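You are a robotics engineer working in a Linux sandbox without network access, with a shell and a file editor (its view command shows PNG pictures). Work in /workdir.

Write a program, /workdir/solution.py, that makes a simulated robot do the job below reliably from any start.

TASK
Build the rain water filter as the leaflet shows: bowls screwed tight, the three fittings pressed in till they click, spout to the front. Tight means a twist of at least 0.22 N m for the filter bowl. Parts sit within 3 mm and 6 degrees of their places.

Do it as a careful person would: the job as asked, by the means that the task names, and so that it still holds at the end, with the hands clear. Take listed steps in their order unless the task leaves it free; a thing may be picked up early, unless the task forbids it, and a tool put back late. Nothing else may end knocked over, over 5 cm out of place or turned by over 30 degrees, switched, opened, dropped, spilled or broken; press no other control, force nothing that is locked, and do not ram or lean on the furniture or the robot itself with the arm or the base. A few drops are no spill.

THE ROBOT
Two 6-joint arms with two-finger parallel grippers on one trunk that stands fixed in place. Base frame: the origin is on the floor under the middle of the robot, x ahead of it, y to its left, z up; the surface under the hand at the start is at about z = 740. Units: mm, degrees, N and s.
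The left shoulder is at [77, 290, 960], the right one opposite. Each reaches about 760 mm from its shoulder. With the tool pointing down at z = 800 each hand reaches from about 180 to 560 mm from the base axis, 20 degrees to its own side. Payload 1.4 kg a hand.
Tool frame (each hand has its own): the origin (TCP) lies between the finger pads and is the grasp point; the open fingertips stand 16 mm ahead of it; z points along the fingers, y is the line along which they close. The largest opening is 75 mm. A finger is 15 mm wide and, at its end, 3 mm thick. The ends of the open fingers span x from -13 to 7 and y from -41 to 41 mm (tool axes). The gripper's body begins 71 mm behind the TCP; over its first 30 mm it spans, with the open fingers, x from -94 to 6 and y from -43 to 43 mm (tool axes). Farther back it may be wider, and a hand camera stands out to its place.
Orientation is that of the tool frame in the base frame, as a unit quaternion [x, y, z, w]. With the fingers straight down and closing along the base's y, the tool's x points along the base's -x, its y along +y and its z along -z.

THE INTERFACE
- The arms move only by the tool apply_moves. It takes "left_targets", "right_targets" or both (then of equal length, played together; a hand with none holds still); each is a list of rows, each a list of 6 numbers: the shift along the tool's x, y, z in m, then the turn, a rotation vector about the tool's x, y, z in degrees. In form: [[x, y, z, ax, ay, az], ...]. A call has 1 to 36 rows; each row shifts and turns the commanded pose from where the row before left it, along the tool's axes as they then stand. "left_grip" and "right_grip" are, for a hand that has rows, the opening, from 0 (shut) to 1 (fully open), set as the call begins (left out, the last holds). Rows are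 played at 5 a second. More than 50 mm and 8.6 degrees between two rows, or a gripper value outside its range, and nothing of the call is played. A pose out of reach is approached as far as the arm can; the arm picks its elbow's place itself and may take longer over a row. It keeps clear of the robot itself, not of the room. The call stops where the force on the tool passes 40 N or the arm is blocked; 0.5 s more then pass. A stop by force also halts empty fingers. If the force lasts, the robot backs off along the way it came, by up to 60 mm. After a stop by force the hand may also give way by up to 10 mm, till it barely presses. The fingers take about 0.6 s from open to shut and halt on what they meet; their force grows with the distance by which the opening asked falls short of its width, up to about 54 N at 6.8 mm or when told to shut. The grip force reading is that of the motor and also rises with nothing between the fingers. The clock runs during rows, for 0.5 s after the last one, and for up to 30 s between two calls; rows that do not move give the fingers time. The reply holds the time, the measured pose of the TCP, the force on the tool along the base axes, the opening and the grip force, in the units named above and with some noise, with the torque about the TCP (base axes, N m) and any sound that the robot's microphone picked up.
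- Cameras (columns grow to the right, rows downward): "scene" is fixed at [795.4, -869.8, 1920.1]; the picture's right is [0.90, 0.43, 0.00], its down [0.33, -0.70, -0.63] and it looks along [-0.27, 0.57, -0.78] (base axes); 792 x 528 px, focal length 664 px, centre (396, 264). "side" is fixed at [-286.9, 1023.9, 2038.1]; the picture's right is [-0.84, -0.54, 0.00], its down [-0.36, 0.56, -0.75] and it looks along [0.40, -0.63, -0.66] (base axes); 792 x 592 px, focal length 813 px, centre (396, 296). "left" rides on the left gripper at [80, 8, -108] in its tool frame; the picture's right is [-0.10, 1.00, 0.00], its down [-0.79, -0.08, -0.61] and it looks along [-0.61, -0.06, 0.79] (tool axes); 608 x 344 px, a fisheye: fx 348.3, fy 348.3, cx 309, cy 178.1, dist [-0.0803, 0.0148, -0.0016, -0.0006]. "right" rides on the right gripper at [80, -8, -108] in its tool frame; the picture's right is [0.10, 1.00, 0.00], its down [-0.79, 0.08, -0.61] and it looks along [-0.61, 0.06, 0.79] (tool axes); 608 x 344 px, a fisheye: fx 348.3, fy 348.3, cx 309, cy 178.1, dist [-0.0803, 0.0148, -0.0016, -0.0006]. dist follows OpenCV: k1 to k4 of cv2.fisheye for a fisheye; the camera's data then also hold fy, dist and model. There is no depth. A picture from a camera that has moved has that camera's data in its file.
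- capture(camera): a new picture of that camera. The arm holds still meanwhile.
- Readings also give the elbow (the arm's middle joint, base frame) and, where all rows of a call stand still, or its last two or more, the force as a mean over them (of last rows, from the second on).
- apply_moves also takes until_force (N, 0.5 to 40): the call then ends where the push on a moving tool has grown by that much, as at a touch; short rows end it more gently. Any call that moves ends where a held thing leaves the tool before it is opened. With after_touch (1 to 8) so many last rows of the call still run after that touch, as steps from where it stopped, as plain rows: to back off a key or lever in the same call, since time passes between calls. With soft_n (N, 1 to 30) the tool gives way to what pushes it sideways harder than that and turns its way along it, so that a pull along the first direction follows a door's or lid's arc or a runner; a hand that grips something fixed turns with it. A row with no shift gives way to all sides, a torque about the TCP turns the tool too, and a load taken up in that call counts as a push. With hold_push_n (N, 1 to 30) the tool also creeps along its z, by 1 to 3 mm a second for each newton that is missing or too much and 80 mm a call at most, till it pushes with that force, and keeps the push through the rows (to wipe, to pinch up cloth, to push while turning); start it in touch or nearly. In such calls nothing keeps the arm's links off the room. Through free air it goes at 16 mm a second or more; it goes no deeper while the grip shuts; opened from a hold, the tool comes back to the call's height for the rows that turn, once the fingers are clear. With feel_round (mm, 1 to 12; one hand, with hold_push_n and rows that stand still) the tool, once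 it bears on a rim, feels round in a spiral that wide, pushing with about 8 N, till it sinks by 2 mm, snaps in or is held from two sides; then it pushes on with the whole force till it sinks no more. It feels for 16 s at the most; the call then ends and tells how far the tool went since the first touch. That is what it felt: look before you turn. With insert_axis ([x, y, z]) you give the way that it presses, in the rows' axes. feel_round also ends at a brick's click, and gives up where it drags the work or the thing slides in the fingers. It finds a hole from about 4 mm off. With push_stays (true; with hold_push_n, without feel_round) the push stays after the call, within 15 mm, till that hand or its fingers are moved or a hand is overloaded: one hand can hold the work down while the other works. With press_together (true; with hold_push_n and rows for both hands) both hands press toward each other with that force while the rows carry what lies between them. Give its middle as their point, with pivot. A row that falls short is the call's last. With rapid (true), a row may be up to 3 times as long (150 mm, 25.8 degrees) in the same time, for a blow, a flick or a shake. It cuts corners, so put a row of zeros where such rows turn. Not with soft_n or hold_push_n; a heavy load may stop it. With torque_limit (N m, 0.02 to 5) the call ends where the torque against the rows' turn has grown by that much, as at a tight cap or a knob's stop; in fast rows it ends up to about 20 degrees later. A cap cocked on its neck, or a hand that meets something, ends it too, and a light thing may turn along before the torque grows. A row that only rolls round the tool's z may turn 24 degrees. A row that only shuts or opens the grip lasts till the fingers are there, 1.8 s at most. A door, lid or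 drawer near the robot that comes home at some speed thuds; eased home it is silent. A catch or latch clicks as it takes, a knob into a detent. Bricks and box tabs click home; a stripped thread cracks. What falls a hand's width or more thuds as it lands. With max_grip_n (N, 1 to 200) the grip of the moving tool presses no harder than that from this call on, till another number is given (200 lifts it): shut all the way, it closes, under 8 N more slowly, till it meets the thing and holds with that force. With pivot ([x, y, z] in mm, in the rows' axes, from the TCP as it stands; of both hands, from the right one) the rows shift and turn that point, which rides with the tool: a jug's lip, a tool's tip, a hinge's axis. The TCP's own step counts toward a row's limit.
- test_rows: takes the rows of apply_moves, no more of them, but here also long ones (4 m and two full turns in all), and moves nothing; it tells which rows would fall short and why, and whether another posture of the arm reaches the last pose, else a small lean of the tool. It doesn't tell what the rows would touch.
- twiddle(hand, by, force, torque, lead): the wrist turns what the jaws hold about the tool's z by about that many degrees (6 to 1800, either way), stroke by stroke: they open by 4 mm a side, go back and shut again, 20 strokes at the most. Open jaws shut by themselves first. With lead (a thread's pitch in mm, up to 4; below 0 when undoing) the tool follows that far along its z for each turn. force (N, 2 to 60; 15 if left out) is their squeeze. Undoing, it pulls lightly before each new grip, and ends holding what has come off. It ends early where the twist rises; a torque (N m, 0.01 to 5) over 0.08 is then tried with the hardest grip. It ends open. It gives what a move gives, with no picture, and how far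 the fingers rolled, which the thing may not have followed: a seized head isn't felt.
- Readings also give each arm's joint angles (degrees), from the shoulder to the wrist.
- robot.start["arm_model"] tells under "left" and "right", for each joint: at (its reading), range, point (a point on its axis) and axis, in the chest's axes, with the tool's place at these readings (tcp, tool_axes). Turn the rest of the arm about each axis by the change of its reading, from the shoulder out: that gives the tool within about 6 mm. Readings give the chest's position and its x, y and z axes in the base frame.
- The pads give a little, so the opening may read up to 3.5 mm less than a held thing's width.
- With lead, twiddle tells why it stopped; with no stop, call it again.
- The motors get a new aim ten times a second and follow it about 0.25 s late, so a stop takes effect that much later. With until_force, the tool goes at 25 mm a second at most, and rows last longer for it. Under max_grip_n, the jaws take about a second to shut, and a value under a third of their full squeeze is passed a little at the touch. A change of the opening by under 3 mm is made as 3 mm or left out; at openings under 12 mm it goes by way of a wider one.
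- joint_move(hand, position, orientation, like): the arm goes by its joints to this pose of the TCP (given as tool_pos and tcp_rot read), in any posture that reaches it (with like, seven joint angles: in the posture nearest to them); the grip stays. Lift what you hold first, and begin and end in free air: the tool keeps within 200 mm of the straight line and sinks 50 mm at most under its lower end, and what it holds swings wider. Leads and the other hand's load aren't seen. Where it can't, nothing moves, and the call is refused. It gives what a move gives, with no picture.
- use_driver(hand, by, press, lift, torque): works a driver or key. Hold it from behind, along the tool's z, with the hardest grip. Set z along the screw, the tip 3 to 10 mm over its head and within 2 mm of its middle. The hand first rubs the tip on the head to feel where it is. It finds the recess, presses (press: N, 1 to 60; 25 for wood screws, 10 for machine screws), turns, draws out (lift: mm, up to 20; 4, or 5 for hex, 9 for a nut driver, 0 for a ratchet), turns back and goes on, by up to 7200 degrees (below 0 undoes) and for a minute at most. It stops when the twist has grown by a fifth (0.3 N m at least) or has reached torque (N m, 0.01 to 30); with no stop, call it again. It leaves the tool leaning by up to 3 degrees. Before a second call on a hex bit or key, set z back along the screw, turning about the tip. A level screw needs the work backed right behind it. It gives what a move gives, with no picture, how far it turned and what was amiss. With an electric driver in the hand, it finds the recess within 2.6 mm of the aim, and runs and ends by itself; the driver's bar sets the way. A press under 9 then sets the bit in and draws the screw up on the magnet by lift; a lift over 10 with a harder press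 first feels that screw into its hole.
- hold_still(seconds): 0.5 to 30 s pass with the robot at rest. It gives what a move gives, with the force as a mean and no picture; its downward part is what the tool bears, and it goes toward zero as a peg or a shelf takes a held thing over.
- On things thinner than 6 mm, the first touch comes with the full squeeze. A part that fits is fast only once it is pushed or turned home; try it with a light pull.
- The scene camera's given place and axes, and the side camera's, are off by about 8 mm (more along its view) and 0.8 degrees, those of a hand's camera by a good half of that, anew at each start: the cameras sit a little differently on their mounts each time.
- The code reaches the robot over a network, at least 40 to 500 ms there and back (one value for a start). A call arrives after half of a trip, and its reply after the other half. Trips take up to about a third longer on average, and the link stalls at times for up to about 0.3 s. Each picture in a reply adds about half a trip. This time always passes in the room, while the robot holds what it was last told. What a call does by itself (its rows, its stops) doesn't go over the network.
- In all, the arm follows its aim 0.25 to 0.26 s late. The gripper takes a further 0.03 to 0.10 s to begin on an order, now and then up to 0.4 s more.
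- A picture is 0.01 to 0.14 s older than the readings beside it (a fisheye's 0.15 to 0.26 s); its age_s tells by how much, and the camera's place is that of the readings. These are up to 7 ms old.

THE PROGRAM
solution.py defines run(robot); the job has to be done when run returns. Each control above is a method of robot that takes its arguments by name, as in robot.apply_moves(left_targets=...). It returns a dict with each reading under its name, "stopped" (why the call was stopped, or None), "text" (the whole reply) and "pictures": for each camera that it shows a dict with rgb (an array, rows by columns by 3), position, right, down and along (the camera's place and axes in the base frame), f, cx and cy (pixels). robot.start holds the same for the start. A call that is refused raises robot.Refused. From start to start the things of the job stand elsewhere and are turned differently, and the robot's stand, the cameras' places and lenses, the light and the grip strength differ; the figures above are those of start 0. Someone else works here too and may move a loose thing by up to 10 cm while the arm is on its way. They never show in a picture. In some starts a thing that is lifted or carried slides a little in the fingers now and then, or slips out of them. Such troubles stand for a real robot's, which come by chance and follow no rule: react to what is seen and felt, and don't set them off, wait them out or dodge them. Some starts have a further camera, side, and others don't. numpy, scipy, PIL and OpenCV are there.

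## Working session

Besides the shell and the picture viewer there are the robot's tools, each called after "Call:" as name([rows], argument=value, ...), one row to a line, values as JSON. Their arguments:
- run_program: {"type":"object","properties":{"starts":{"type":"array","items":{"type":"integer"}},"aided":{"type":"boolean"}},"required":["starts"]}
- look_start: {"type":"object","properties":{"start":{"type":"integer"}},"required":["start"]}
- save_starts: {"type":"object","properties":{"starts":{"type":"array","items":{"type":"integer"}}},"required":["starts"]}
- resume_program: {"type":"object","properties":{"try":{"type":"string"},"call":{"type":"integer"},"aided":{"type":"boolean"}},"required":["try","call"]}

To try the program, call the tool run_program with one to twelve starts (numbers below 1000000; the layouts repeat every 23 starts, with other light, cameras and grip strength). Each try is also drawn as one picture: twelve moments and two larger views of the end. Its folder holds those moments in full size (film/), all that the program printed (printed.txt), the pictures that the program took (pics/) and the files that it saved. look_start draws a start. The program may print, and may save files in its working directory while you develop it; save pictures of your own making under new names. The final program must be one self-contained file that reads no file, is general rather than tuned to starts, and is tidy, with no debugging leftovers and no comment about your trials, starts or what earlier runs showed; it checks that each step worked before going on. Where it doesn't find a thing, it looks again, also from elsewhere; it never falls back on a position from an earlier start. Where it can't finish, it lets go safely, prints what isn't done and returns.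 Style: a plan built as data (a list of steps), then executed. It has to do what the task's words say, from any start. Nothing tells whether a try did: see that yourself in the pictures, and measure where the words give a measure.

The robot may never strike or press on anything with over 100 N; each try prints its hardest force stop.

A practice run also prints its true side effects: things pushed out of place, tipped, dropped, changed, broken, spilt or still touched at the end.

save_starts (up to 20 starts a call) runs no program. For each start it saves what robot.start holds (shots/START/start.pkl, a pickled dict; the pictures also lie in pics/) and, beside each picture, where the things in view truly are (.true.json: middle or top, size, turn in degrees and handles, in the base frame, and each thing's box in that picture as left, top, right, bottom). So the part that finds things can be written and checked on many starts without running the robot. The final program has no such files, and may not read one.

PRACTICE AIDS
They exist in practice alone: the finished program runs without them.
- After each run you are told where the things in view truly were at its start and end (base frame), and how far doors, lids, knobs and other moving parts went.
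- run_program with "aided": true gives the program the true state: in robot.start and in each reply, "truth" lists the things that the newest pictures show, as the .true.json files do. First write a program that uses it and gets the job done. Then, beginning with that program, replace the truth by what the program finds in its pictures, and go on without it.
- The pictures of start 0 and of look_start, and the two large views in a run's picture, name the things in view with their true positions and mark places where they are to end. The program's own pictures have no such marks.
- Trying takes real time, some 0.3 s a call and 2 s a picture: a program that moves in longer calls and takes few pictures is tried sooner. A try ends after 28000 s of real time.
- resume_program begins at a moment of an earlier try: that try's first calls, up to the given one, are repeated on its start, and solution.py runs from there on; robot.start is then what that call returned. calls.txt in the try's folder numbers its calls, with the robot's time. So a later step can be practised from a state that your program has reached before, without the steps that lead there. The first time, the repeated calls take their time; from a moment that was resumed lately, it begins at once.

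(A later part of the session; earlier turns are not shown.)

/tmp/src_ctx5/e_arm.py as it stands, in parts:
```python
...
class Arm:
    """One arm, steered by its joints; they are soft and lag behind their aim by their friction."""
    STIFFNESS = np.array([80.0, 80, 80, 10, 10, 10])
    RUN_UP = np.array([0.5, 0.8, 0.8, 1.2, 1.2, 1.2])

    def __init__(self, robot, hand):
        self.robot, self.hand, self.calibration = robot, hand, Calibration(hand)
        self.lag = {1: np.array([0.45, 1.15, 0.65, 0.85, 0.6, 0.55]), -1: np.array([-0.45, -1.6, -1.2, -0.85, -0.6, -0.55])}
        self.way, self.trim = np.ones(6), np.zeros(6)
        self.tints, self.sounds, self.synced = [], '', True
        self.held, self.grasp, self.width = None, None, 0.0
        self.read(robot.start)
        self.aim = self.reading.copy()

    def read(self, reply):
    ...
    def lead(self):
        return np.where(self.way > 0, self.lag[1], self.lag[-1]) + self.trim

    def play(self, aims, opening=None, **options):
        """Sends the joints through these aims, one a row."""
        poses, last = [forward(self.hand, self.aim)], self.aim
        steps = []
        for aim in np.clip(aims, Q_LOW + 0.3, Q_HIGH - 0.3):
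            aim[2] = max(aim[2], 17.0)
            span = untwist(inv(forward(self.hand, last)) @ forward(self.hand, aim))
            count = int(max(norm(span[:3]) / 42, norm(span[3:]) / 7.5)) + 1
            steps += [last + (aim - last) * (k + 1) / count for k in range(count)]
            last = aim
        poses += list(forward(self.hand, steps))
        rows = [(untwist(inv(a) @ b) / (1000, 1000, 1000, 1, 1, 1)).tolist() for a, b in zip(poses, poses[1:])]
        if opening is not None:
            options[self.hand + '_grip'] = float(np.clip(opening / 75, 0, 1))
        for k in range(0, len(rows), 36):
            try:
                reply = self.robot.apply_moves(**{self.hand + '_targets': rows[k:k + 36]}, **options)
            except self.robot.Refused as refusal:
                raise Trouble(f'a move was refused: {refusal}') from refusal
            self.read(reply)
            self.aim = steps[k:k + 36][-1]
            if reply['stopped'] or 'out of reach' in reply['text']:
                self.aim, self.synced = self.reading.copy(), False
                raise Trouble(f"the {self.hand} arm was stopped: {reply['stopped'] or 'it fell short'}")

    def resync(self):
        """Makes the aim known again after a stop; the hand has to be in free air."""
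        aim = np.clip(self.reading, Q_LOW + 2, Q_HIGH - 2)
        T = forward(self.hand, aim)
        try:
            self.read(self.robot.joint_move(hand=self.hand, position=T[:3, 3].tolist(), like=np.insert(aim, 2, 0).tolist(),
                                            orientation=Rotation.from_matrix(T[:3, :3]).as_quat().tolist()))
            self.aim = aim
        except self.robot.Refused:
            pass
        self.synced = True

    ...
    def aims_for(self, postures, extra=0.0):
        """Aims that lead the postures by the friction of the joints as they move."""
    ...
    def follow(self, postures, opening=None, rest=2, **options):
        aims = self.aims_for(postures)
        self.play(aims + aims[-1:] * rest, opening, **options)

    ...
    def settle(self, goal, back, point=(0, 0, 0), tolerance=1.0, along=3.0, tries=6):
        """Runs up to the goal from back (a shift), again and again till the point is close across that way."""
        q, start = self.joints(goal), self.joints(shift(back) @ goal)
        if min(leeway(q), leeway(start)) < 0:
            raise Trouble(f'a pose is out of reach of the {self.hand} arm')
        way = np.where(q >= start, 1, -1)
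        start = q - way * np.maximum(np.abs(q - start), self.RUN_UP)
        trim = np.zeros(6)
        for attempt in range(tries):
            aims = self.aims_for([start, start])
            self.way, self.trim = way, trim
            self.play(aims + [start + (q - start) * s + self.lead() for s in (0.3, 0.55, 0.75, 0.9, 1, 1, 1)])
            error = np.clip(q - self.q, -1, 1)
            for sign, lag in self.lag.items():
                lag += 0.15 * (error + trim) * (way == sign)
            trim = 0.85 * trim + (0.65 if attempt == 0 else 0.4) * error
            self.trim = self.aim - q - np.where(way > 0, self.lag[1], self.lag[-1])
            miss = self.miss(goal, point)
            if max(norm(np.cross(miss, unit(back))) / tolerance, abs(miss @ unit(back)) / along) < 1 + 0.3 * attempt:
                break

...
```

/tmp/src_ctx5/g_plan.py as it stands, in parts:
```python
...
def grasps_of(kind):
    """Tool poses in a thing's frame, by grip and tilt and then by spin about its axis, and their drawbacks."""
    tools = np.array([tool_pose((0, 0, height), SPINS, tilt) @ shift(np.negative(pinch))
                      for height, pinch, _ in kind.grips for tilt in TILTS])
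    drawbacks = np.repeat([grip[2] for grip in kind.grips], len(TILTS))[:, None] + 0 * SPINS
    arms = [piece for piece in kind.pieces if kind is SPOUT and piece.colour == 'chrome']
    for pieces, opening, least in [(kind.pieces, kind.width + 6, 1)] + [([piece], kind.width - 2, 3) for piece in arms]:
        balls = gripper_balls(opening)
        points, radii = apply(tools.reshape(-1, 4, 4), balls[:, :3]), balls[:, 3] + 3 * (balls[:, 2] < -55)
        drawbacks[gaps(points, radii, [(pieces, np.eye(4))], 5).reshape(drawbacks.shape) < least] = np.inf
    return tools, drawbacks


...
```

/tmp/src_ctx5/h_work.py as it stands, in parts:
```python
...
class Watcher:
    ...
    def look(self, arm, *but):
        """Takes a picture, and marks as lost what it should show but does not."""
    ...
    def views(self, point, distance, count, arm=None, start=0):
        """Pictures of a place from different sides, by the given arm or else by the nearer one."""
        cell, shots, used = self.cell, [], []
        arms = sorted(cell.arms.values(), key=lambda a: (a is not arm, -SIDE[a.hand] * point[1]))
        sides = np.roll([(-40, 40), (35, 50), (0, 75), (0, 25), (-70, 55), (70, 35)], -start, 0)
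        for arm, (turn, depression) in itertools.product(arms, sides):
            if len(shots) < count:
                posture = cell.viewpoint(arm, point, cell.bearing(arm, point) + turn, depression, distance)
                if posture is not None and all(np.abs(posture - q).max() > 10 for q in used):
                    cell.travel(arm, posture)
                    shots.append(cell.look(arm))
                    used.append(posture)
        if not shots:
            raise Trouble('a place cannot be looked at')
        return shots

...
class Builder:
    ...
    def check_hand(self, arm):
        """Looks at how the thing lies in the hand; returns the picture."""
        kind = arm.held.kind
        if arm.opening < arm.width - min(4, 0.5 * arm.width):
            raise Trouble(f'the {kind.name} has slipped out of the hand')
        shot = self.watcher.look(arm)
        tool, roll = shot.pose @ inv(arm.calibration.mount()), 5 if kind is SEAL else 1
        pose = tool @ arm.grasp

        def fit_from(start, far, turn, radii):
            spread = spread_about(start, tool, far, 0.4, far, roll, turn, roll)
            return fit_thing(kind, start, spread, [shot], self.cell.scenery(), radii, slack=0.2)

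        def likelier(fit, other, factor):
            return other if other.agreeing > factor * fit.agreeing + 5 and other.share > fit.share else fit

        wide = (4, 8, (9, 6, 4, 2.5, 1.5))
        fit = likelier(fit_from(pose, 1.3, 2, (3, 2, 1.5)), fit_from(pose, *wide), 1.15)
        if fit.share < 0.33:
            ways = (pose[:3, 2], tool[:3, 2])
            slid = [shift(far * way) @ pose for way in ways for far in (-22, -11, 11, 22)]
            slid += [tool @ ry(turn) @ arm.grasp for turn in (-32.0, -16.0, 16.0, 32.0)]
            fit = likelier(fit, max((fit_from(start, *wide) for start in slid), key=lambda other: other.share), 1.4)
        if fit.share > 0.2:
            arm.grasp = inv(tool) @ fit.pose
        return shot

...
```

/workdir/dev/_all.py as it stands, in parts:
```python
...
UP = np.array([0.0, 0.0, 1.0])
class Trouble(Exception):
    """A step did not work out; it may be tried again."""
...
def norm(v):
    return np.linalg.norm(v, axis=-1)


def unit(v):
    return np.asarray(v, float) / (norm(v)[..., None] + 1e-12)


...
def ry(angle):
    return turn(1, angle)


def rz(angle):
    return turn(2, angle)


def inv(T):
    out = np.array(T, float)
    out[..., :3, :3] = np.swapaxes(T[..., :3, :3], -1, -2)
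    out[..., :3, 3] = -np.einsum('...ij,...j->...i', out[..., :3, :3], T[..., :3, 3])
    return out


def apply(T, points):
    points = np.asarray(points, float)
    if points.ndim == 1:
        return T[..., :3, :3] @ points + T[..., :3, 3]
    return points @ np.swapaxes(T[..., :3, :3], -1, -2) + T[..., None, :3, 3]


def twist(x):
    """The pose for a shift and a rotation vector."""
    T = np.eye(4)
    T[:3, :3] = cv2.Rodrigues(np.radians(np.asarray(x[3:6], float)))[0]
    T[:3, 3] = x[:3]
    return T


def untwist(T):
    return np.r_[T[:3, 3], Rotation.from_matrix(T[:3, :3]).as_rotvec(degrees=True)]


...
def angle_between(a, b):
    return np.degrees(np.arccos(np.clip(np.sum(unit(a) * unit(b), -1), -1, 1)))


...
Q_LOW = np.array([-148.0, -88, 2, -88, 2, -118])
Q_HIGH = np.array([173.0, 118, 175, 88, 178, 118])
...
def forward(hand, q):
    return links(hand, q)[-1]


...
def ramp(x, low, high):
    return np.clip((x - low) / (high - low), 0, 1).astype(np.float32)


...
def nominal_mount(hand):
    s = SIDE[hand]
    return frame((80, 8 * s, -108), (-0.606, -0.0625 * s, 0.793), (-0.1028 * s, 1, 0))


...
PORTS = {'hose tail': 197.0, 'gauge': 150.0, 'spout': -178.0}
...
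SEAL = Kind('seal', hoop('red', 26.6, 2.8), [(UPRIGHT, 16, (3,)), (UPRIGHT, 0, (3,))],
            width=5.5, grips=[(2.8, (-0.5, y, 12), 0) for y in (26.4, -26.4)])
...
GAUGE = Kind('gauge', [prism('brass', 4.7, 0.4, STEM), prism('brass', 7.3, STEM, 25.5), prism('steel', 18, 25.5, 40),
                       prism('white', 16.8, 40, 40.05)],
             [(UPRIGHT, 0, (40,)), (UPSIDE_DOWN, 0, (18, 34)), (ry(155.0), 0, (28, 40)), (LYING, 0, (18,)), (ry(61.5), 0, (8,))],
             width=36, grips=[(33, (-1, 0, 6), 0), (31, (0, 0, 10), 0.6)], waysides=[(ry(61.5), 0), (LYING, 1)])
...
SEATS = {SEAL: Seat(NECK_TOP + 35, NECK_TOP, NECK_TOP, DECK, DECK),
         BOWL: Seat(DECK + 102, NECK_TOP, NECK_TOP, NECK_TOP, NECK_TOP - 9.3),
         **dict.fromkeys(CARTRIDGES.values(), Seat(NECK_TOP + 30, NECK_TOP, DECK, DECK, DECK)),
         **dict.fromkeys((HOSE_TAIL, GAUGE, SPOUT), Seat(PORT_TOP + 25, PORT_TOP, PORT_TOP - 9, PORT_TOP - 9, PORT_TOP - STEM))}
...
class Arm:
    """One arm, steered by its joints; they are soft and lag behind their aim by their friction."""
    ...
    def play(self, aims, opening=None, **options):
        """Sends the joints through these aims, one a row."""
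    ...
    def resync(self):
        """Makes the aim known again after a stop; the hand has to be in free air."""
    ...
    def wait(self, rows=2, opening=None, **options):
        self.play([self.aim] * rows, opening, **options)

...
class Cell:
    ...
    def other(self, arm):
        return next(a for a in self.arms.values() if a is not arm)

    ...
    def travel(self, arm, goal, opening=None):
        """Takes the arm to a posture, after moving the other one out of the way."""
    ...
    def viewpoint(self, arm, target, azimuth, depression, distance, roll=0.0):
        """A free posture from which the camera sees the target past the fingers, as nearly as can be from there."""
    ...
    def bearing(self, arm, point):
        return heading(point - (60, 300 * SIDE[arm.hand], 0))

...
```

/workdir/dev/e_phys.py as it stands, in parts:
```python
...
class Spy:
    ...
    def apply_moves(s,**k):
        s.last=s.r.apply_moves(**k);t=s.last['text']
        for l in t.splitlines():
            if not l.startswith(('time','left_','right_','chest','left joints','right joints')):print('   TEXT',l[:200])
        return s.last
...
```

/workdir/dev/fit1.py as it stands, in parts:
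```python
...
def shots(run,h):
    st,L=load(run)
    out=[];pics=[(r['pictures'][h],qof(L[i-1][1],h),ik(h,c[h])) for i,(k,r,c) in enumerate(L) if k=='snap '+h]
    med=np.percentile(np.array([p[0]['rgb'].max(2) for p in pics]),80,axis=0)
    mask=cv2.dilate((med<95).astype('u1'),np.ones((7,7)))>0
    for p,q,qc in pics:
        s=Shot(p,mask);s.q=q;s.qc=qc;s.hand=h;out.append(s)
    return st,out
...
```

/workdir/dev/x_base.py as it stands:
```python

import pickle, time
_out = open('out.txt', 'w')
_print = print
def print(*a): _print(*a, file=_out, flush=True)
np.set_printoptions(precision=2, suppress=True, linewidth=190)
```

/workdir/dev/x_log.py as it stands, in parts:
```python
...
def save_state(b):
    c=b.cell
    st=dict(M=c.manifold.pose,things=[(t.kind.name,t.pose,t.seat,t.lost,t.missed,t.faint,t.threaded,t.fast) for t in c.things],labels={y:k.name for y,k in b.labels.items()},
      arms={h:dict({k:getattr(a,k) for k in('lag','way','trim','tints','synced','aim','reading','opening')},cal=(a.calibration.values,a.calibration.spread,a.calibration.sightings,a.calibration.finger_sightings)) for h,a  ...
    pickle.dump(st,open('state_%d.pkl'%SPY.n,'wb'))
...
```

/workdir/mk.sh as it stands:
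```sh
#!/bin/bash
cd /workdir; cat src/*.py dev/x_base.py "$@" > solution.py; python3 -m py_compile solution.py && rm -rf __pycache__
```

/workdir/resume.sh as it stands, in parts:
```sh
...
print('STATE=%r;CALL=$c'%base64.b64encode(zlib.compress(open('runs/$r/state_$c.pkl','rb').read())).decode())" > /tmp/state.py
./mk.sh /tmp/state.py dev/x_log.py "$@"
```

Call:
run_program(starts=[8,9,5])

```text
start 8: the program ran to its end; ended at 70 s after 23 calls; force stops 0; side effects: none; picture: runs/023_start8/film.png
truly, at the start (base frame, mm): rubber seal middle [320.0, 222.0, 759.0], turned -82.0 degrees; pleated cartridge middle [427.0, 255.0, 781.0], turned 169.0 degrees; rubber seal middle [333.0, 133.0, 759.0], turned -82.0 degrees; carbon cartridge middle [496.0, 363.0, 781.0], turned 34.0 degrees; rubber seal middle [347.0, 44.0, 759.0], turned -82.0 degrees; resin cartridge middle [555.0, 263.0, 781.0], turned 17.0 degrees; filter bowl middle [600.0, -338.0, 789.0], turned -80.0 degrees; filter bowl middle [637.0, -439.0, 768.0], turned 168.0 degrees; filter bowl middle [465.0, -327.0, 789.0], turned -79.0 degrees; hose tail middle [427.0, 83.0, 750.0], turned 24.0 degrees; pressure gauge middle [607.0, -233.0, 760.0], turned -47.0 degrees; outlet spout middle [393.0, -408.0, 748.0], turned 163.0 degrees; fittings holder middle [370.0, -210.0, 751.0], turned -90.0 degrees; seal rest middle [333.0, 133.0, 748.0], turned -82.0 degrees
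truly, at the end (base frame, mm): rubber seal middle [320.0, 222.0, 759.0], turned -82.0 degrees; pleated cartridge middle [427.0, 255.0, 781.0], turned 169.0 degrees; rubber seal middle [333.0, 133.0, 759.0], turned -82.0 degrees; carbon cartridge middle [496.0, 363.0, 781.0], turned 34.0 degrees; rubber seal middle [347.0, 44.0, 759.0], turned -82.0 degrees; resin cartridge middle [555.0, 263.0, 781.0], turned 17.0 degrees; filter bowl middle [600.0, -338.0, 789.0], turned -80.0 degrees; filter bowl middle [637.0, -439.0, 768.0], turned 168.0 degrees; filter bowl middle [465.0, -327.0, 789.0], turned -79.0 degrees; hose tail middle [427.0, 83.0, 750.0], turned 24.0 degrees; pressure gauge middle [607.0, -233.0, 760.0], turned -47.0 degrees; outlet spout middle [393.0, -408.0, 748.0], turned 163.0 degrees; fittings holder middle [370.0, -210.0, 751.0], turned -90.0 degrees; seal rest middle [333.0, 133.0, 748.0], turned -82.0 degrees
l 0 90.0 bias [ 0.04 -0.13 -0.16 -0.03 -0.09  0.15] lag [0.48 0.86 1.08 0.72 0.68 0.65]
l 0 45.0 bias [ 0.04  0.13 -1.1   0.53 -0.19  0.05] lag [ 0.26  1.57 -0.    1.37  0.5   0.65]
l 1 90.0 bias [ 0.17 -0.08 -0.25 -0.11  0.22  0.25] lag [0.38 0.76 1.13 0.61 0.51 0.55]
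l 1 45.0 bias [-0.08  0.32 -1.19  0.35 -0.2   0.05] lag [ 0.5   1.6  -0.19  1.46  0.6   0.85]
r 0 90.0 bias [-0.08 -0.33  0.09 -0.24 -0.03  0.15] lag [0.36 1.02 0.75 0.68 0.65 0.45]
r 0 45.0 bias [-0.04  0.31 -0.86  0.43 -0.05  0.05] lag [0.44 1.47 0.44 1.16 0.75 0.65]
r 1 90.0 bias [ 0.08 -0.11 -0.39  0.27  0.06  0.05] lag [0.62 1.11 0.72 0.76 0.84 0.85]
r 1 45.0 bias [-0.01 -0.13 -0.25  0.11 -0.1  -0.  ] lag [ 0.39  1.7  -0.07  1.57  0.8   0.7 ]

start 9: the program ran to its end; ended at 69 s after 23 calls; force stops 0; side effects: none; picture: runs/023_start9/film.png
truly, at the start (base frame, mm): rubber seal middle [349.0, 260.0, 759.0], turned -76.0 degrees; pleated cartridge middle [629.0, 204.0, 781.0], turned -161.0 degrees; rubber seal middle [370.0, 173.0, 759.0], turned -76.0 degrees; carbon cartridge middle [395.0, 371.0, 781.0], turned -39.0 degrees; rubber seal middle [392.0, 85.0, 759.0], turned -76.0 degrees; resin cartridge middle [547.0, 248.0, 781.0], turned 117.0 degrees; filter bowl middle [635.0, -348.0, 789.0], turned -108.0 degrees; filter bowl middle [550.0, -492.0, 768.0], turned 92.0 degrees; filter bowl middle [461.0, -358.0, 768.0], turned 19.0 degrees; hose tail middle [435.0, -141.0, 750.0], turned -5.0 degrees; pressure gauge middle [636.0, 2.0, 760.0], turned 97.0 degrees; outlet spout middle [377.0, -227.0, 748.0], turned -21.0 degrees; seal rest middle [370.0, 173.0, 748.0], turned -76.0 degrees; fittings holder middle [359.0, -132.0, 751.0], turned -57.0 degrees
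truly, at the end (base frame, mm): rubber seal middle [349.0, 260.0, 759.0], turned -76.0 degrees; pleated cartridge middle [629.0, 204.0, 781.0], turned -161.0 degrees; rubber seal middle [370.0, 173.0, 759.0], turned -76.0 degrees; carbon cartridge middle [395.0, 371.0, 781.0], turned -39.0 degrees; rubber seal middle [392.0, 85.0, 759.0], turned -76.0 degrees; resin cartridge middle [547.0, 248.0, 781.0], turned 117.0 degrees; filter bowl middle [635.0, -348.0, 789.0], turned -108.0 degrees; filter bowl middle [550.0, -492.0, 768.0], turned 92.0 degrees; filter bowl middle [461.0, -358.0, 768.0], turned 19.0 degrees; hose tail middle [435.0, -141.0, 750.0], turned -5.0 degrees; pressure gauge middle [636.0, 2.0, 760.0], turned 97.0 degrees; outlet spout middle [377.0, -227.0, 748.0], turned -21.0 degrees; seal rest middle [370.0, 173.0, 748.0], turned -76.0 degrees; fittings holder middle [359.0, -132.0, 751.0], turned -57.0 degrees
l 0 90.0 bias [-0.14 -0.01 -0.24  0.08 -0.06 -0.05] lag [0.36 1.15 0.73 0.68 0.64 0.45]
l 0 45.0 bias [-0.04  0.24 -0.7   0.25  0.15  0.05] lag [0.38 1.43 0.4  1.06 0.74 0.55]
l 1 90.0 bias [-0.05 -0.12 -0.15 -0.08 -0.    0.15] lag [0.42 1.09 0.73 0.79 0.82 0.55]
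l 1 45.0 bias [-0.11  0.14 -0.28  0.03 -0.2   0.1 ] lag [0.29 1.13 1.   0.71 0.7  0.5 ]
r 0 90.0 bias [-0.04 -0.29 -0.04 -0.    0.05  0.05] lag [0.43 1.12 0.87 0.8  0.56 0.55]
r 0 45.0 bias [ 0.    0.11 -0.43  0.01 -0.1   0.11] lag [0.32 1.61 0.51 1.06 0.69 0.7 ]
r 1 90.0 bias [ 0.04 -0.18  0.05 -0.23  0.    0.1 ] lag [0.38 1.13 0.71 0.83 0.48 0.6 ]
r 1 45.0 bias [-0.23 -0.37  0.52 -0.41 -0.35 -0.24] lag [0.33 1.56 0.34 1.26 0.45 0.55]

start 5: the program ran to its end; ended at 63 s after 23 calls; force stops 0; side effects: none; picture: runs/023_start5/film.png
truly, at the start (base frame, mm): rubber seal middle [307.0, 184.0, 759.0], turned -103.0 degrees; pleated cartridge middle [616.0, 183.0, 781.0], turned -6.0 degrees; rubber seal middle [288.0, 96.0, 759.0], turned -103.0 degrees; carbon cartridge middle [494.0, 346.0, 781.0], turned 59.0 degrees; rubber seal middle [268.0, 8.0, 759.0], turned -103.0 degrees; resin cartridge middle [393.0, 334.0, 781.0], turned 2.0 degrees; filter bowl middle [518.0, -267.0, 789.0], turned -96.0 degrees; filter bowl middle [473.0, -389.0, 768.0], turned -21.0 degrees; filter bowl middle [427.0, -270.0, 768.0], turned 76.0 degrees; hose tail middle [404.0, 148.0, 750.0], turned 154.0 degrees; pressure gauge middle [346.0, -380.0, 760.0], turned 142.0 degrees; outlet spout middle [245.0, -225.0, 748.0], turned 51.0 degrees; fittings holder middle [320.0, -160.0, 751.0], turned -90.0 degrees; seal rest middle [288.0, 96.0, 748.0], turned -103.0 degrees
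truly, at the end (base frame, mm): rubber seal middle [307.0, 184.0, 759.0], turned -103.0 degrees; pleated cartridge middle [616.0, 183.0, 781.0], turned -6.0 degrees; rubber seal middle [288.0, 96.0, 759.0], turned -103.0 degrees; carbon cartridge middle [494.0, 346.0, 781.0], turned 59.0 degrees; rubber seal middle [268.0, 8.0, 759.0], turned -103.0 degrees; resin cartridge middle [393.0, 334.0, 781.0], turned 2.0 degrees; filter bowl middle [518.0, -267.0, 789.0], turned -96.0 degrees; filter bowl middle [473.0, -389.0, 768.0], turned -21.0 degrees; filter bowl middle [427.0, -270.0, 768.0], turned 76.0 degrees; hose tail middle [404.0, 148.0, 750.0], turned 154.0 degrees; pressure gauge middle [346.0, -380.0, 760.0], turned 142.0 degrees; outlet spout middle [245.0, -225.0, 748.0], turned 51.0 degrees; fittings holder middle [320.0, -160.0, 751.0], turned -90.0 degrees
l 0 90.0 bias [-0.06 -0.23 -0.07 -0.05  0.   -0.1 ] lag [0.27 1.18 0.76 0.68 0.59 0.5 ]
l 0 45.0 bias [-0.1  -0.58  1.35 -0.61 -0.1   0.05] lag [0.37 1.2  0.84 0.59 0.51 0.75]
l 1 90.0 bias [-0.06 -0.27  0.09 -0.14 -0.04 -0.  ] lag [0.36 0.94 1.11 0.56 0.64 0.7 ]
l 1 45.0 bias [-0.06 -0.37 -0.33 -0.01 -0.05  0.09] lag [0.16 1.   1.04 0.57 0.34 0.6 ]
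r 0 90.0 bias [-0.15  0.11 -0.32  0.06 -0.02  0.09] lag [0.61 0.77 1.11 0.64 0.74 0.8 ]
r 0 45.0 bias [-0.05 -0.11 -0.15 -0.09 -0.1   0.1 ] lag [0.44 1.29 0.15 1.11 0.7  0.7 ]
r 1 90.0 bias [-0.16 -0.11 -0.2   0.11 -0.14 -0.3 ] lag [0.42 1.19 0.5  0.81 0.46 0.6 ]
r 1 45.0 bias [-0.01 -0.55  0.59 -0.49 -0.09  0.  ] lag [ 0.33  1.58 -0.17  1.4   0.49  0.69]
```

```bash
cd /workdir; cat > dev/x_sync.py <<'E'
def run(robot):
    a=Arm(robot,'left');rng=np.random.default_rng(1)
    def bias(txt):
        q=np.array([-10,10,90,70,90,0.]);D=[]
        for s in (1,-1,1,-1):
            a.play([q-s*5]*2+[q-s*2,q-s*1,q,q,q]);D.append(a.aim-a.reading)
        b=np.mean(D,0);_print(txt,'bias',b,untwist(inv(forward('left',q))@forward('left',q+b)))
    q=np.array([-10,10,90,70,90,0.])
    bias('start')
    for k in range(12):a.play([q+rng.normal(0,.5,6) for _ in range(36)])
    bias('small');a.resync()
    for k in range(12):a.play([q+(0,-8,0,0,0,0)+rng.uniform(-1,1,6)*(20,8,12,12,20,70) for _ in range(3)])
    bias('large');a.resync()
    for k in range(12):a.play([q+np.array([0.03,0.02,0.03,0.02,0.02,.05])*j for j in range(35)]+[q])
    bias('creep');a.resync()
    for k in range(8):a.play([np.array([-10,35,40,55,90,60])+rng.normal(0,2,6) for _ in range(8)]+[q])
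    bias('stretched');a.resync()
    for k in range(8):a.wait(5,0,max_grip_n=30);a.wait(3,75)
    bias('grips');a.resync()
    bias('end')
E
./mk.sh dev/x_sync.py
```

```text
(no output)
```

Call:
run_program(starts=[9])

```text
start 9: the program ran to its end; ended at 460 s after 95 calls; force stops 0; side effects: none; picture: runs/024_start9/film.png
truly, at the start (base frame, mm): rubber seal middle [349.0, 260.0, 759.0], turned -76.0 degrees; pleated cartridge middle [629.0, 204.0, 781.0], turned -161.0 degrees; rubber seal middle [370.0, 173.0, 759.0], turned -76.0 degrees; carbon cartridge middle [395.0, 371.0, 781.0], turned -39.0 degrees; rubber seal middle [392.0, 85.0, 759.0], turned -76.0 degrees; resin cartridge middle [547.0, 248.0, 781.0], turned 117.0 degrees; filter bowl middle [635.0, -348.0, 789.0], turned -108.0 degrees; filter bowl middle [550.0, -492.0, 768.0], turned 92.0 degrees; filter bowl middle [461.0, -358.0, 768.0], turned 19.0 degrees; hose tail middle [435.0, -141.0, 750.0], turned -5.0 degrees; pressure gauge middle [636.0, 2.0, 760.0], turned 97.0 degrees; outlet spout middle [377.0, -227.0, 748.0], turned -21.0 degrees; seal rest middle [370.0, 173.0, 748.0], turned -76.0 degrees; fittings holder middle [359.0, -132.0, 751.0], turned -57.0 degrees
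truly, at the end (base frame, mm): rubber seal middle [349.0, 260.0, 759.0], turned -76.0 degrees; pleated cartridge middle [629.0, 204.0, 781.0], turned -161.0 degrees; rubber seal middle [370.0, 173.0, 759.0], turned -76.0 degrees; carbon cartridge middle [395.0, 371.0, 781.0], turned -39.0 degrees; rubber seal middle [392.0, 85.0, 759.0], turned -76.0 degrees; resin cartridge middle [547.0, 248.0, 781.0], turned 117.0 degrees; filter bowl middle [635.0, -348.0, 789.0], turned -108.0 degrees; filter bowl middle [550.0, -492.0, 768.0], turned 92.0 degrees; filter bowl middle [461.0, -358.0, 768.0], turned 19.0 degrees; hose tail middle [435.0, -141.0, 750.0], turned -5.0 degrees; pressure gauge middle [636.0, 2.0, 760.0], turned 97.0 degrees; outlet spout middle [377.0, -227.0, 748.0], turned -21.0 degrees; fittings holder middle [359.0, -132.0, 751.0], turned -57.0 degrees; seal rest middle [370.0, 173.0, 748.0], turned -76.0 degrees
start bias [-0.11 -0.04 -0.09  0.03 -0.12 -0.05] [-0.31  0.27 -0.56  0.1  -0.1  -0.05]
small bias [-0.01 -0.09  0.02 -0.11  0.04  0.15] [-0.38  0.07 -0.31 -0.04 -0.18 -0.16]
large bias [ 0.19 -0.16 -0.33  0.01 -0.01  0.25] [-1.55 -1.23 -2.05  0.04 -0.48 -0.07]
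creep bias [ 2.18 -2.99  3.44 -0.84 -0.88  2.15] [ 12.   -15.78  -2.23   1.27  -0.35  -0.  ]
stretched bias [ 0.11 -0.23 -0.02 -0.04  0.04  0.2 ] [-0.37 -0.63 -1.27 -0.02 -0.3  -0.09]
grips bias [ 0.11 -0.13 -0.11 -0.    0.08  0.22] [-0.57 -0.56 -1.05 -0.06 -0.24 -0.11]
end bias [-0.05 -0.35  0.35 -0.33 -0.1   0.05] [ 0.16 -0.05 -0.29  0.09 -0.32 -0.1 ]
```

```bash
cd /workdir; python3 - <<'E'
def sub(f,a,b):
    s=open(f).read(); assert s.count(a)==1,(f,a,s.count(a)); open(f,'w').write(s.replace(a,b))
f='src/e_arm.py'
s=open(f).read()
a=s.index('    def play(self');b=s.index('    def resync')
s=s[:a]+'''    def expect(self, aim):
        """Takes the robot to be aiming exactly at this posture."""
        self.aim, self.command = aim.copy(), forward(self.hand, aim)

    def row_to(self, aim):
        """The row that comes nearest to an aim in tenths of a mm and hundredths of a degree; the next makes up the rest."""
        fine = np.array([10, 10, 10, 100, 100, 100])
        row = np.round(untwist(inv(self.command) @ forward(self.hand, aim)) * fine) / fine
        return row / (1000, 1000, 1000, 1, 1, 1), self.command @ twist(row)

    def play(self, aims, opening=None, **options):
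        """Sends the joints through these aims, one a row."""
        steps, last = [], self.aim
        for aim in np.clip(aims, Q_LOW + 0.3, Q_HIGH - 0.3):
            aim[2] = max(aim[2], 17.0)
            span = untwist(inv(forward(self.hand, last)) @ forward(self.hand, aim))
            count = int(max(norm(span[:3]) / 42, norm(span[3:]) / 7.5)) + 1
            steps += [last + (aim - last) * (k + 1) / count for k in range(count)]
            last = aim
        if opening is not None:
            options[self.hand + '_grip'] = float(np.clip(opening / 75, 0, 1))
        for k in range(0, len(steps), 36):
            rows, command = self.rows(steps[k:k + 36])
            try:
                reply = self.robot.apply_moves(**{self.hand + '_targets': rows}, **options)
            except self.robot.Refused as refusal:
                raise Trouble(f'a move was refused: {refusal}') from refusal
            self.read(reply)
            self.aim, self.command = steps[k:k + 36][-1], command
            if reply['stopped'] or 'out of reach' in reply['text']:
                self.expect(self.reading)
                self.synced = False
                raise Trouble(f"the {self.hand} arm was stopped: {reply['stopped'] or 'it fell short'}")

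'''+s[b:]
a=s.index('    def row_to');b=s.index('    def play(self')
s=s[:a]+'''    def rows(self, aims):
        """The rows for some aims, and the pose they command in the end; each makes up for the rounding of the last."""
        rows, command, fine = [], self.command, np.array([10, 10, 10, 100, 100, 100])
        for pose in forward(self.hand, aims):
            row = np.round(untwist(inv(command) @ pose) * fine) / fine
            rows.append((row / (1000, 1000, 1000, 1, 1, 1)).tolist())
            command = command @ twist(row)
        return rows, command

'''+s[b:]
open(f,'w').write(s)
sub(f,"        self.aim = self.reading.copy()\n","        self.expect(self.reading)\n")
sub(f,"            self.aim = aim\n","            self.expect(aim)\n")
sub('dev/x_log.py',"'synced','aim',","'synced','aim','command',")
s=open('dev/x_sync.py').read()
s=s[:s.index("    for k in range(12):a.play([q+rng")]+'''    for k in range(12):a.play([q+np.array([0.03,0.02,0.03,0.02,0.02,.05])*j for j in range(35)]+[q])
    bias('creep');a.resync()
    for k in range(12):a.play([q+np.array([0.005,0.004,0.003,0.02,0.013,.03])*j for j in range(35)]+[q])
    bias('creep2');a.resync()
    for k in range(12):a.play([q+np.array([0.23,0.12,0.13,0.27,0.1,.45])*j for j in range(30)]+[q])
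    bias('creep3');a.resync()
'''
open('dev/x_sync.py','w').write(s)
E
./mk.sh dev/x_sync.py
```

```text
(no output)
```

Call:
run_program(starts=[9])

```text
start 9: the program ran to its end; ended at 333 s after 55 calls; force stops 0; side effects: none; picture: runs/025_start9/film.png
truly, at the start (base frame, mm): rubber seal middle [349.0, 260.0, 759.0], turned -76.0 degrees; pleated cartridge middle [629.0, 204.0, 781.0], turned -161.0 degrees; rubber seal middle [370.0, 173.0, 759.0], turned -76.0 degrees; carbon cartridge middle [395.0, 371.0, 781.0], turned -39.0 degrees; rubber seal middle [392.0, 85.0, 759.0], turned -76.0 degrees; resin cartridge middle [547.0, 248.0, 781.0], turned 117.0 degrees; filter bowl middle [635.0, -348.0, 789.0], turned -108.0 degrees; filter bowl middle [550.0, -492.0, 768.0], turned 92.0 degrees; filter bowl middle [461.0, -358.0, 768.0], turned 19.0 degrees; hose tail middle [435.0, -141.0, 750.0], turned -5.0 degrees; pressure gauge middle [636.0, 2.0, 760.0], turned 97.0 degrees; outlet spout middle [377.0, -227.0, 748.0], turned -21.0 degrees; seal rest middle [370.0, 173.0, 748.0], turned -76.0 degrees; fittings holder middle [359.0, -132.0, 751.0], turned -57.0 degrees
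truly, at the end (base frame, mm): rubber seal middle [349.0, 260.0, 759.0], turned -76.0 degrees; pleated cartridge middle [629.0, 204.0, 781.0], turned -161.0 degrees; rubber seal middle [370.0, 173.0, 759.0], turned -76.0 degrees; carbon cartridge middle [395.0, 371.0, 781.0], turned -39.0 degrees; rubber seal middle [392.0, 85.0, 759.0], turned -76.0 degrees; resin cartridge middle [547.0, 248.0, 781.0], turned 117.0 degrees; filter bowl middle [635.0, -348.0, 789.0], turned -108.0 degrees; filter bowl middle [550.0, -492.0, 768.0], turned 92.0 degrees; filter bowl middle [461.0, -358.0, 768.0], turned 19.0 degrees; hose tail middle [435.0, -141.0, 750.0], turned -5.0 degrees; pressure gauge middle [636.0, 2.0, 760.0], turned 97.0 degrees; outlet spout middle [377.0, -227.0, 748.0], turned -21.0 degrees; fittings holder middle [359.0, -132.0, 751.0], turned -57.0 degrees; seal rest middle [370.0, 173.0, 748.0], turned -76.0 degrees
start bias [-0.13 -0.03 -0.23 -0.07 -0.06  0.03] [-1.37  0.56 -0.96  0.03 -0.33 -0.16]
creep bias [ 0.03 -0.16 -0.03 -0.07  0.01  0.12] [-0.5  -0.2  -0.88 -0.01 -0.26 -0.1 ]
creep2 bias [ 0.11 -0.08 -0.08 -0.08  0.07  0.2 ] [-0.72 -0.59 -0.63 -0.05 -0.23 -0.09]
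creep3 bias [-0.07 -0.04 -0.23 -0.01 -0.1   0.05] [-1.12  0.04 -0.99  0.09 -0.27 -0.12]
```

```bash
cd /workdir; python3 - <<'E'
def sub(f,a,b):
    s=open(f).read(); assert s.count(a)==1,(f,a,s.count(a)); open(f,'w').write(s.replace(a,b))
f='src/e_arm.py'
sub(f,'''            aims = self.aims_for([start, start])
            self.way, self.trim = way, trim
            self.play(aims + [start + (q - start) * s + self.lead() for s in (0.3, 0.55, 0.75, 0.9, 1, 1, 1)])
            error = np.clip(q - self.q, -1, 1)
            for sign, lag in self.lag.items():
                lag += 0.15 * (error + trim) * (way == sign)
''','''            self.follow([start], rest=1)
            for _ in range(2):
                stuck = (q - self.q) * way < 0.4 * self.RUN_UP
                if stuck.any():
                    self.play([self.aim + (start - self.q) * stuck] * 2)
            self.way, self.trim = way, trim
            self.play([start + (q - start) * s + self.lead() for s in (0.3, 0.55, 0.75, 0.9, 1, 1, 1)])
            error = np.clip(q - self.q, -1, 1)
            for sign, lag in self.lag.items():
                lag[:] = np.clip(lag + 0.15 * (error + trim) * (way == sign), self.LAG[sign] - 0.6, self.LAG[sign] + 0.6)
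''')
sub(f,'''        self.lag = {1: np.array([0.45, 1.15, 0.65, 0.85, 0.6, 0.55]), -1: np.array([-0.45, -1.6, -1.2, -0.85, -0.6, -0.55])}
''','''        self.lag = {sign: lag.copy() for sign, lag in self.LAG.items()}
''')
sub(f,'''    RUN_UP =''','''    LAG = {1: np.array([0.45, 1.1, 0.65, 0.85, 0.6, 0.6]), -1: np.array([-0.45, -1.45, -1.05, -0.85, -0.6, -0.6])}
    RUN_UP =''')
f='src/h_work.py'
sub(f,'''        wide = (4, 8, (9, 6, 4, 2.5, 1.5))
        fit = likelier(fit_from(pose, 1.3, 2, (3, 2, 1.5)), fit_from(pose, *wide), 1.15)
        if fit.share < 0.33:
''','''        end_on = abs(unit(pose[:3, 3] - shot.pose[:3, 3]) @ pose[:3, 2]) > 0.9
        turn, wide = 0.5 if end_on else 2, (9, 6, 4, 2.5, 1.5)
        fit = likelier(fit_from(pose, 1.3, turn, (3, 2, 1.5)), fit_from(pose, 4, turn, wide), 1.15)
        if fit.share < 0.3:
''')
sub(f,'''            slid += [tool @ ry(turn) @ arm.grasp for turn in (-32.0, -16.0, 16.0, 32.0)]
            fit = likelier(fit, max((fit_from(start, *wide) for start in slid), key=lambda other: other.share), 1.4)
''','''            slid += [tool @ ry(angle) @ arm.grasp for angle in (-32.0, -16.0, 0.0, 16.0, 32.0)]
            fit = likelier(fit, max((fit_from(start, 3, 6, wide) for start in slid), key=lambda other: other.share), 1.5)
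''')
f='src/g_plan.py'
sub(f,'''    arms = [piece''','''    if kind is GAUGE:
        drawbacks += 3 * ramp(angle_between(apply(tools, nominal_mount('left')[:3, 3]) - kind.middle, UP), 32, 22)
    arms = [piece''')
E
grep -n "views(" src/*.py
```

```text
src/dz_search.py:74:            views = best_views(kind, pose, self.shots)
src/dz_search.py:146:def best_views(kind, pose, shots, count=4):
src/h_work.py:37:            new = cell.calibrate(arm) if calibrate else self.views(apply(cell.manifold.pose, (0, 0, DECK)), 400, 1, arm)
src/h_work.py:92:    def views(self, point, distance, count, arm=None, start=0):
src/h_work.py:129:                shots += self.views(middle, 230 + 100 * attempt, 3, start=3 * attempt)
src/h_work.py:134:                if norm(thing.middle - middle) < 50 or self.refit(thing, self.views(thing.middle, 190, 2), lean=4):
src/h_work.py:221:        shots = self.watcher.views(thing.middle, 170, 1, arm) if kind.radius < 45 and kind is not SEAL else []
src/h_work.py:418:            self.watcher.refit(thing, self.watcher.views(thing.middle, 220, 2, start=3), 1, 5)
```

```bash
cd /workdir; python3 - <<'E'
def sub(f,a,b):
    s=open(f).read(); assert s.count(a)==1,(f,a,s.count(a)); open(f,'w').write(s.replace(a,b))
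f='src/h_work.py'
sub(f,'''    def views(self, point, distance, count, arm=None, start=0):
        """Pictures of a place from different sides, by the given arm or else by the nearer one."""
''','''    def views(self, point, distance, count, arm=None, start=0, across=(0, 0, 0)):
        """Pictures of a place from different sides, by the given arm or else the nearer one, rather across a direction."""
''')
sub(f,'''        for arm, (turn, depression) in itertools.product(arms, sides):
            if len(shots) < count:
                posture = cell.viewpoint(arm, point, cell.bearing(arm, point) + turn, depression, distance)
                if posture is not None and all(np.abs(posture - q).max() > 10 for q in used):
                    cell.travel(arm, posture)
                    shots.append(cell.look(arm))
                    used.append(posture)
''','''        for arm in arms:
            angles = sides + (cell.bearing(arm, point), 0)
            along = np.abs((rz(angles[:, 0]) @ ry(angles[:, 1]))[:, :3, 0] @ across) > 0.65
            for azimuth, depression in angles[np.argsort(along, kind='stable')]:
                posture = cell.viewpoint(arm, point, azimuth, depression, distance) if len(shots) < count else None
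                if posture is not None and all(np.abs(posture - q).max() > 10 for q in used):
                    cell.travel(arm, posture)
                    shots.append(cell.look(arm))
                    used.append(posture)
''')
sub(f,'''        shots = self.watcher.views(thing.middle, 170, 1, arm) if kind.radius < 45 and kind is not SEAL else []
''','''        shots = self.watcher.views(thing.middle, 170, 1, arm, across=thing.pose[:3, 2]) if kind.name in PORTS else []
''')
E
export OMP_NUM_THREADS=1 OPENBLAS_NUM_THREADS=1; python3 -c "
exec(open('dev/lib.py').read())
for k in SEATS:print(k.name,k.radius)"; ./mk.sh dev/x_log.py; time ONLY=gauge python3 dev/t20.py 0 1 2 3 4 5 6 7 8 9 10 11 2>&1 | cut -c1-220 | tail -40
```

```text
seal 29.754094112210893
bowl 56.72580797211974
pleated cartridge 44.68063524584516
carbon cartridge 44.68063524584516
resin cartridge 44.68063524584516
hose tail 24.026074672435577
gauge 26.809742561487564
spout 39.64919462756694
0 gauge 7.6 r q[ 37  80 -24] tilt22 roll0 o58
1 gauge 6.1 l q[  9 107  23] tilt37 roll0 o58
2 gauge 9.9 r q[ 31  41 -63] tilt52 roll0 o58
3 gauge 7.5 l q[ 19 107  17] tilt45 roll0 o48
4 gauge 6.1 l q[10 87 -4] tilt37 roll0 o58
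5 gauge 15.4 r q[ 17  45 -84] tilt45 roll0 o58 ->way
6 gauge 18.0 r q[  0  74 -17] tilt45 roll0 o58 ->way
7 gauge 9.7 r q[ -2  41 -61] tilt52 roll0 o58
8 gauge 14.4 r q[22 87 -6] tilt30 roll0 o58 ->way
9 FAIL gauge
10 gauge 13.4 l q[ 16 134  59] tilt51 roll-6 o58 ->way
11 gauge 6.6 l q[15 89 -2] tilt37 roll0 o58
real	0m22.562s
user	0m22.150s
sys	0m0.308s
```

```bash
cd /workdir; sed -i 's/across=thing.pose\[:3, 2\]) if kind.name in PORTS else \[\]/across=thing.pose[:3, 2]) if kind is not SEAL else []/; s/self.watcher.views(thing.middle, 170, 1, arm, across/self.watcher.views(thing.middle, 145 + kind.radius, 1, arm, across/' src/h_work.py; grep -n "across=" src/h_work.py; cat dev/t20.py; ./mk.sh dev/x_log.py
```

```text
92:    def views(self, point, distance, count, arm=None, start=0, across=(0, 0, 0)):
223:        shots = self.watcher.views(thing.middle, 145 + kind.radius, 1, arm, across=thing.pose[:3, 2]) if kind is not SEAL else []
exec(open('/workdir/dev/world.py').read())
only=os.environ.get('ONLY')
for s in map(int,sys.argv[1:]):
    cell=world(s);b=Builder.__new__(Builder);b.cell=cell;out=[]
    steps=[(SEAL,y) for y in NECKS]+list(zip(CARTRIDGES.values(),NECKS))[::-1]+[(BOWL,y) for y in NECKS]+[(HOSE_TAIL,197),(GAUGE,150),(SPOUT,-178)]
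    for kind,y in steps:
        goals=b.goals(kind,y);T=[t for t in cell.things if t.kind is kind and t.seat is None];t=T[0]
        if not only or kind.name in only:
            c,h,to,t=min([(*Planner(cell,t).first_leg(goals),t) for t in T],key=lambda l:l[0])
            if h is None:out.append('FAIL %s'%kind.name)
            elif c>9 or only:out.append('%s %.1f %s%s'%(kind.name[:5],c,describe(h),'' if to in goals else ' ->way') +(' goal%d'%wrap(heading(to.pose[:3,0])-180) if kind is SPOUT and to in goals else ''))
            if kind is SPOUT and h and to in goals:
                t.pose=to.pose;t.seat=y;w=b.astray(t)
                try:hh,tn=Planner(cell,t).turning_hold(to.pose,w);out.append('turn %d/%d %s'%(tn,w,describe(hh)))
                except Trouble:out.append('NOTURN')
        t.pose=b.seat_pose(y,SEATS[kind].home);t.seat=y
    print(s,'; '.join(out),flush=True)
```

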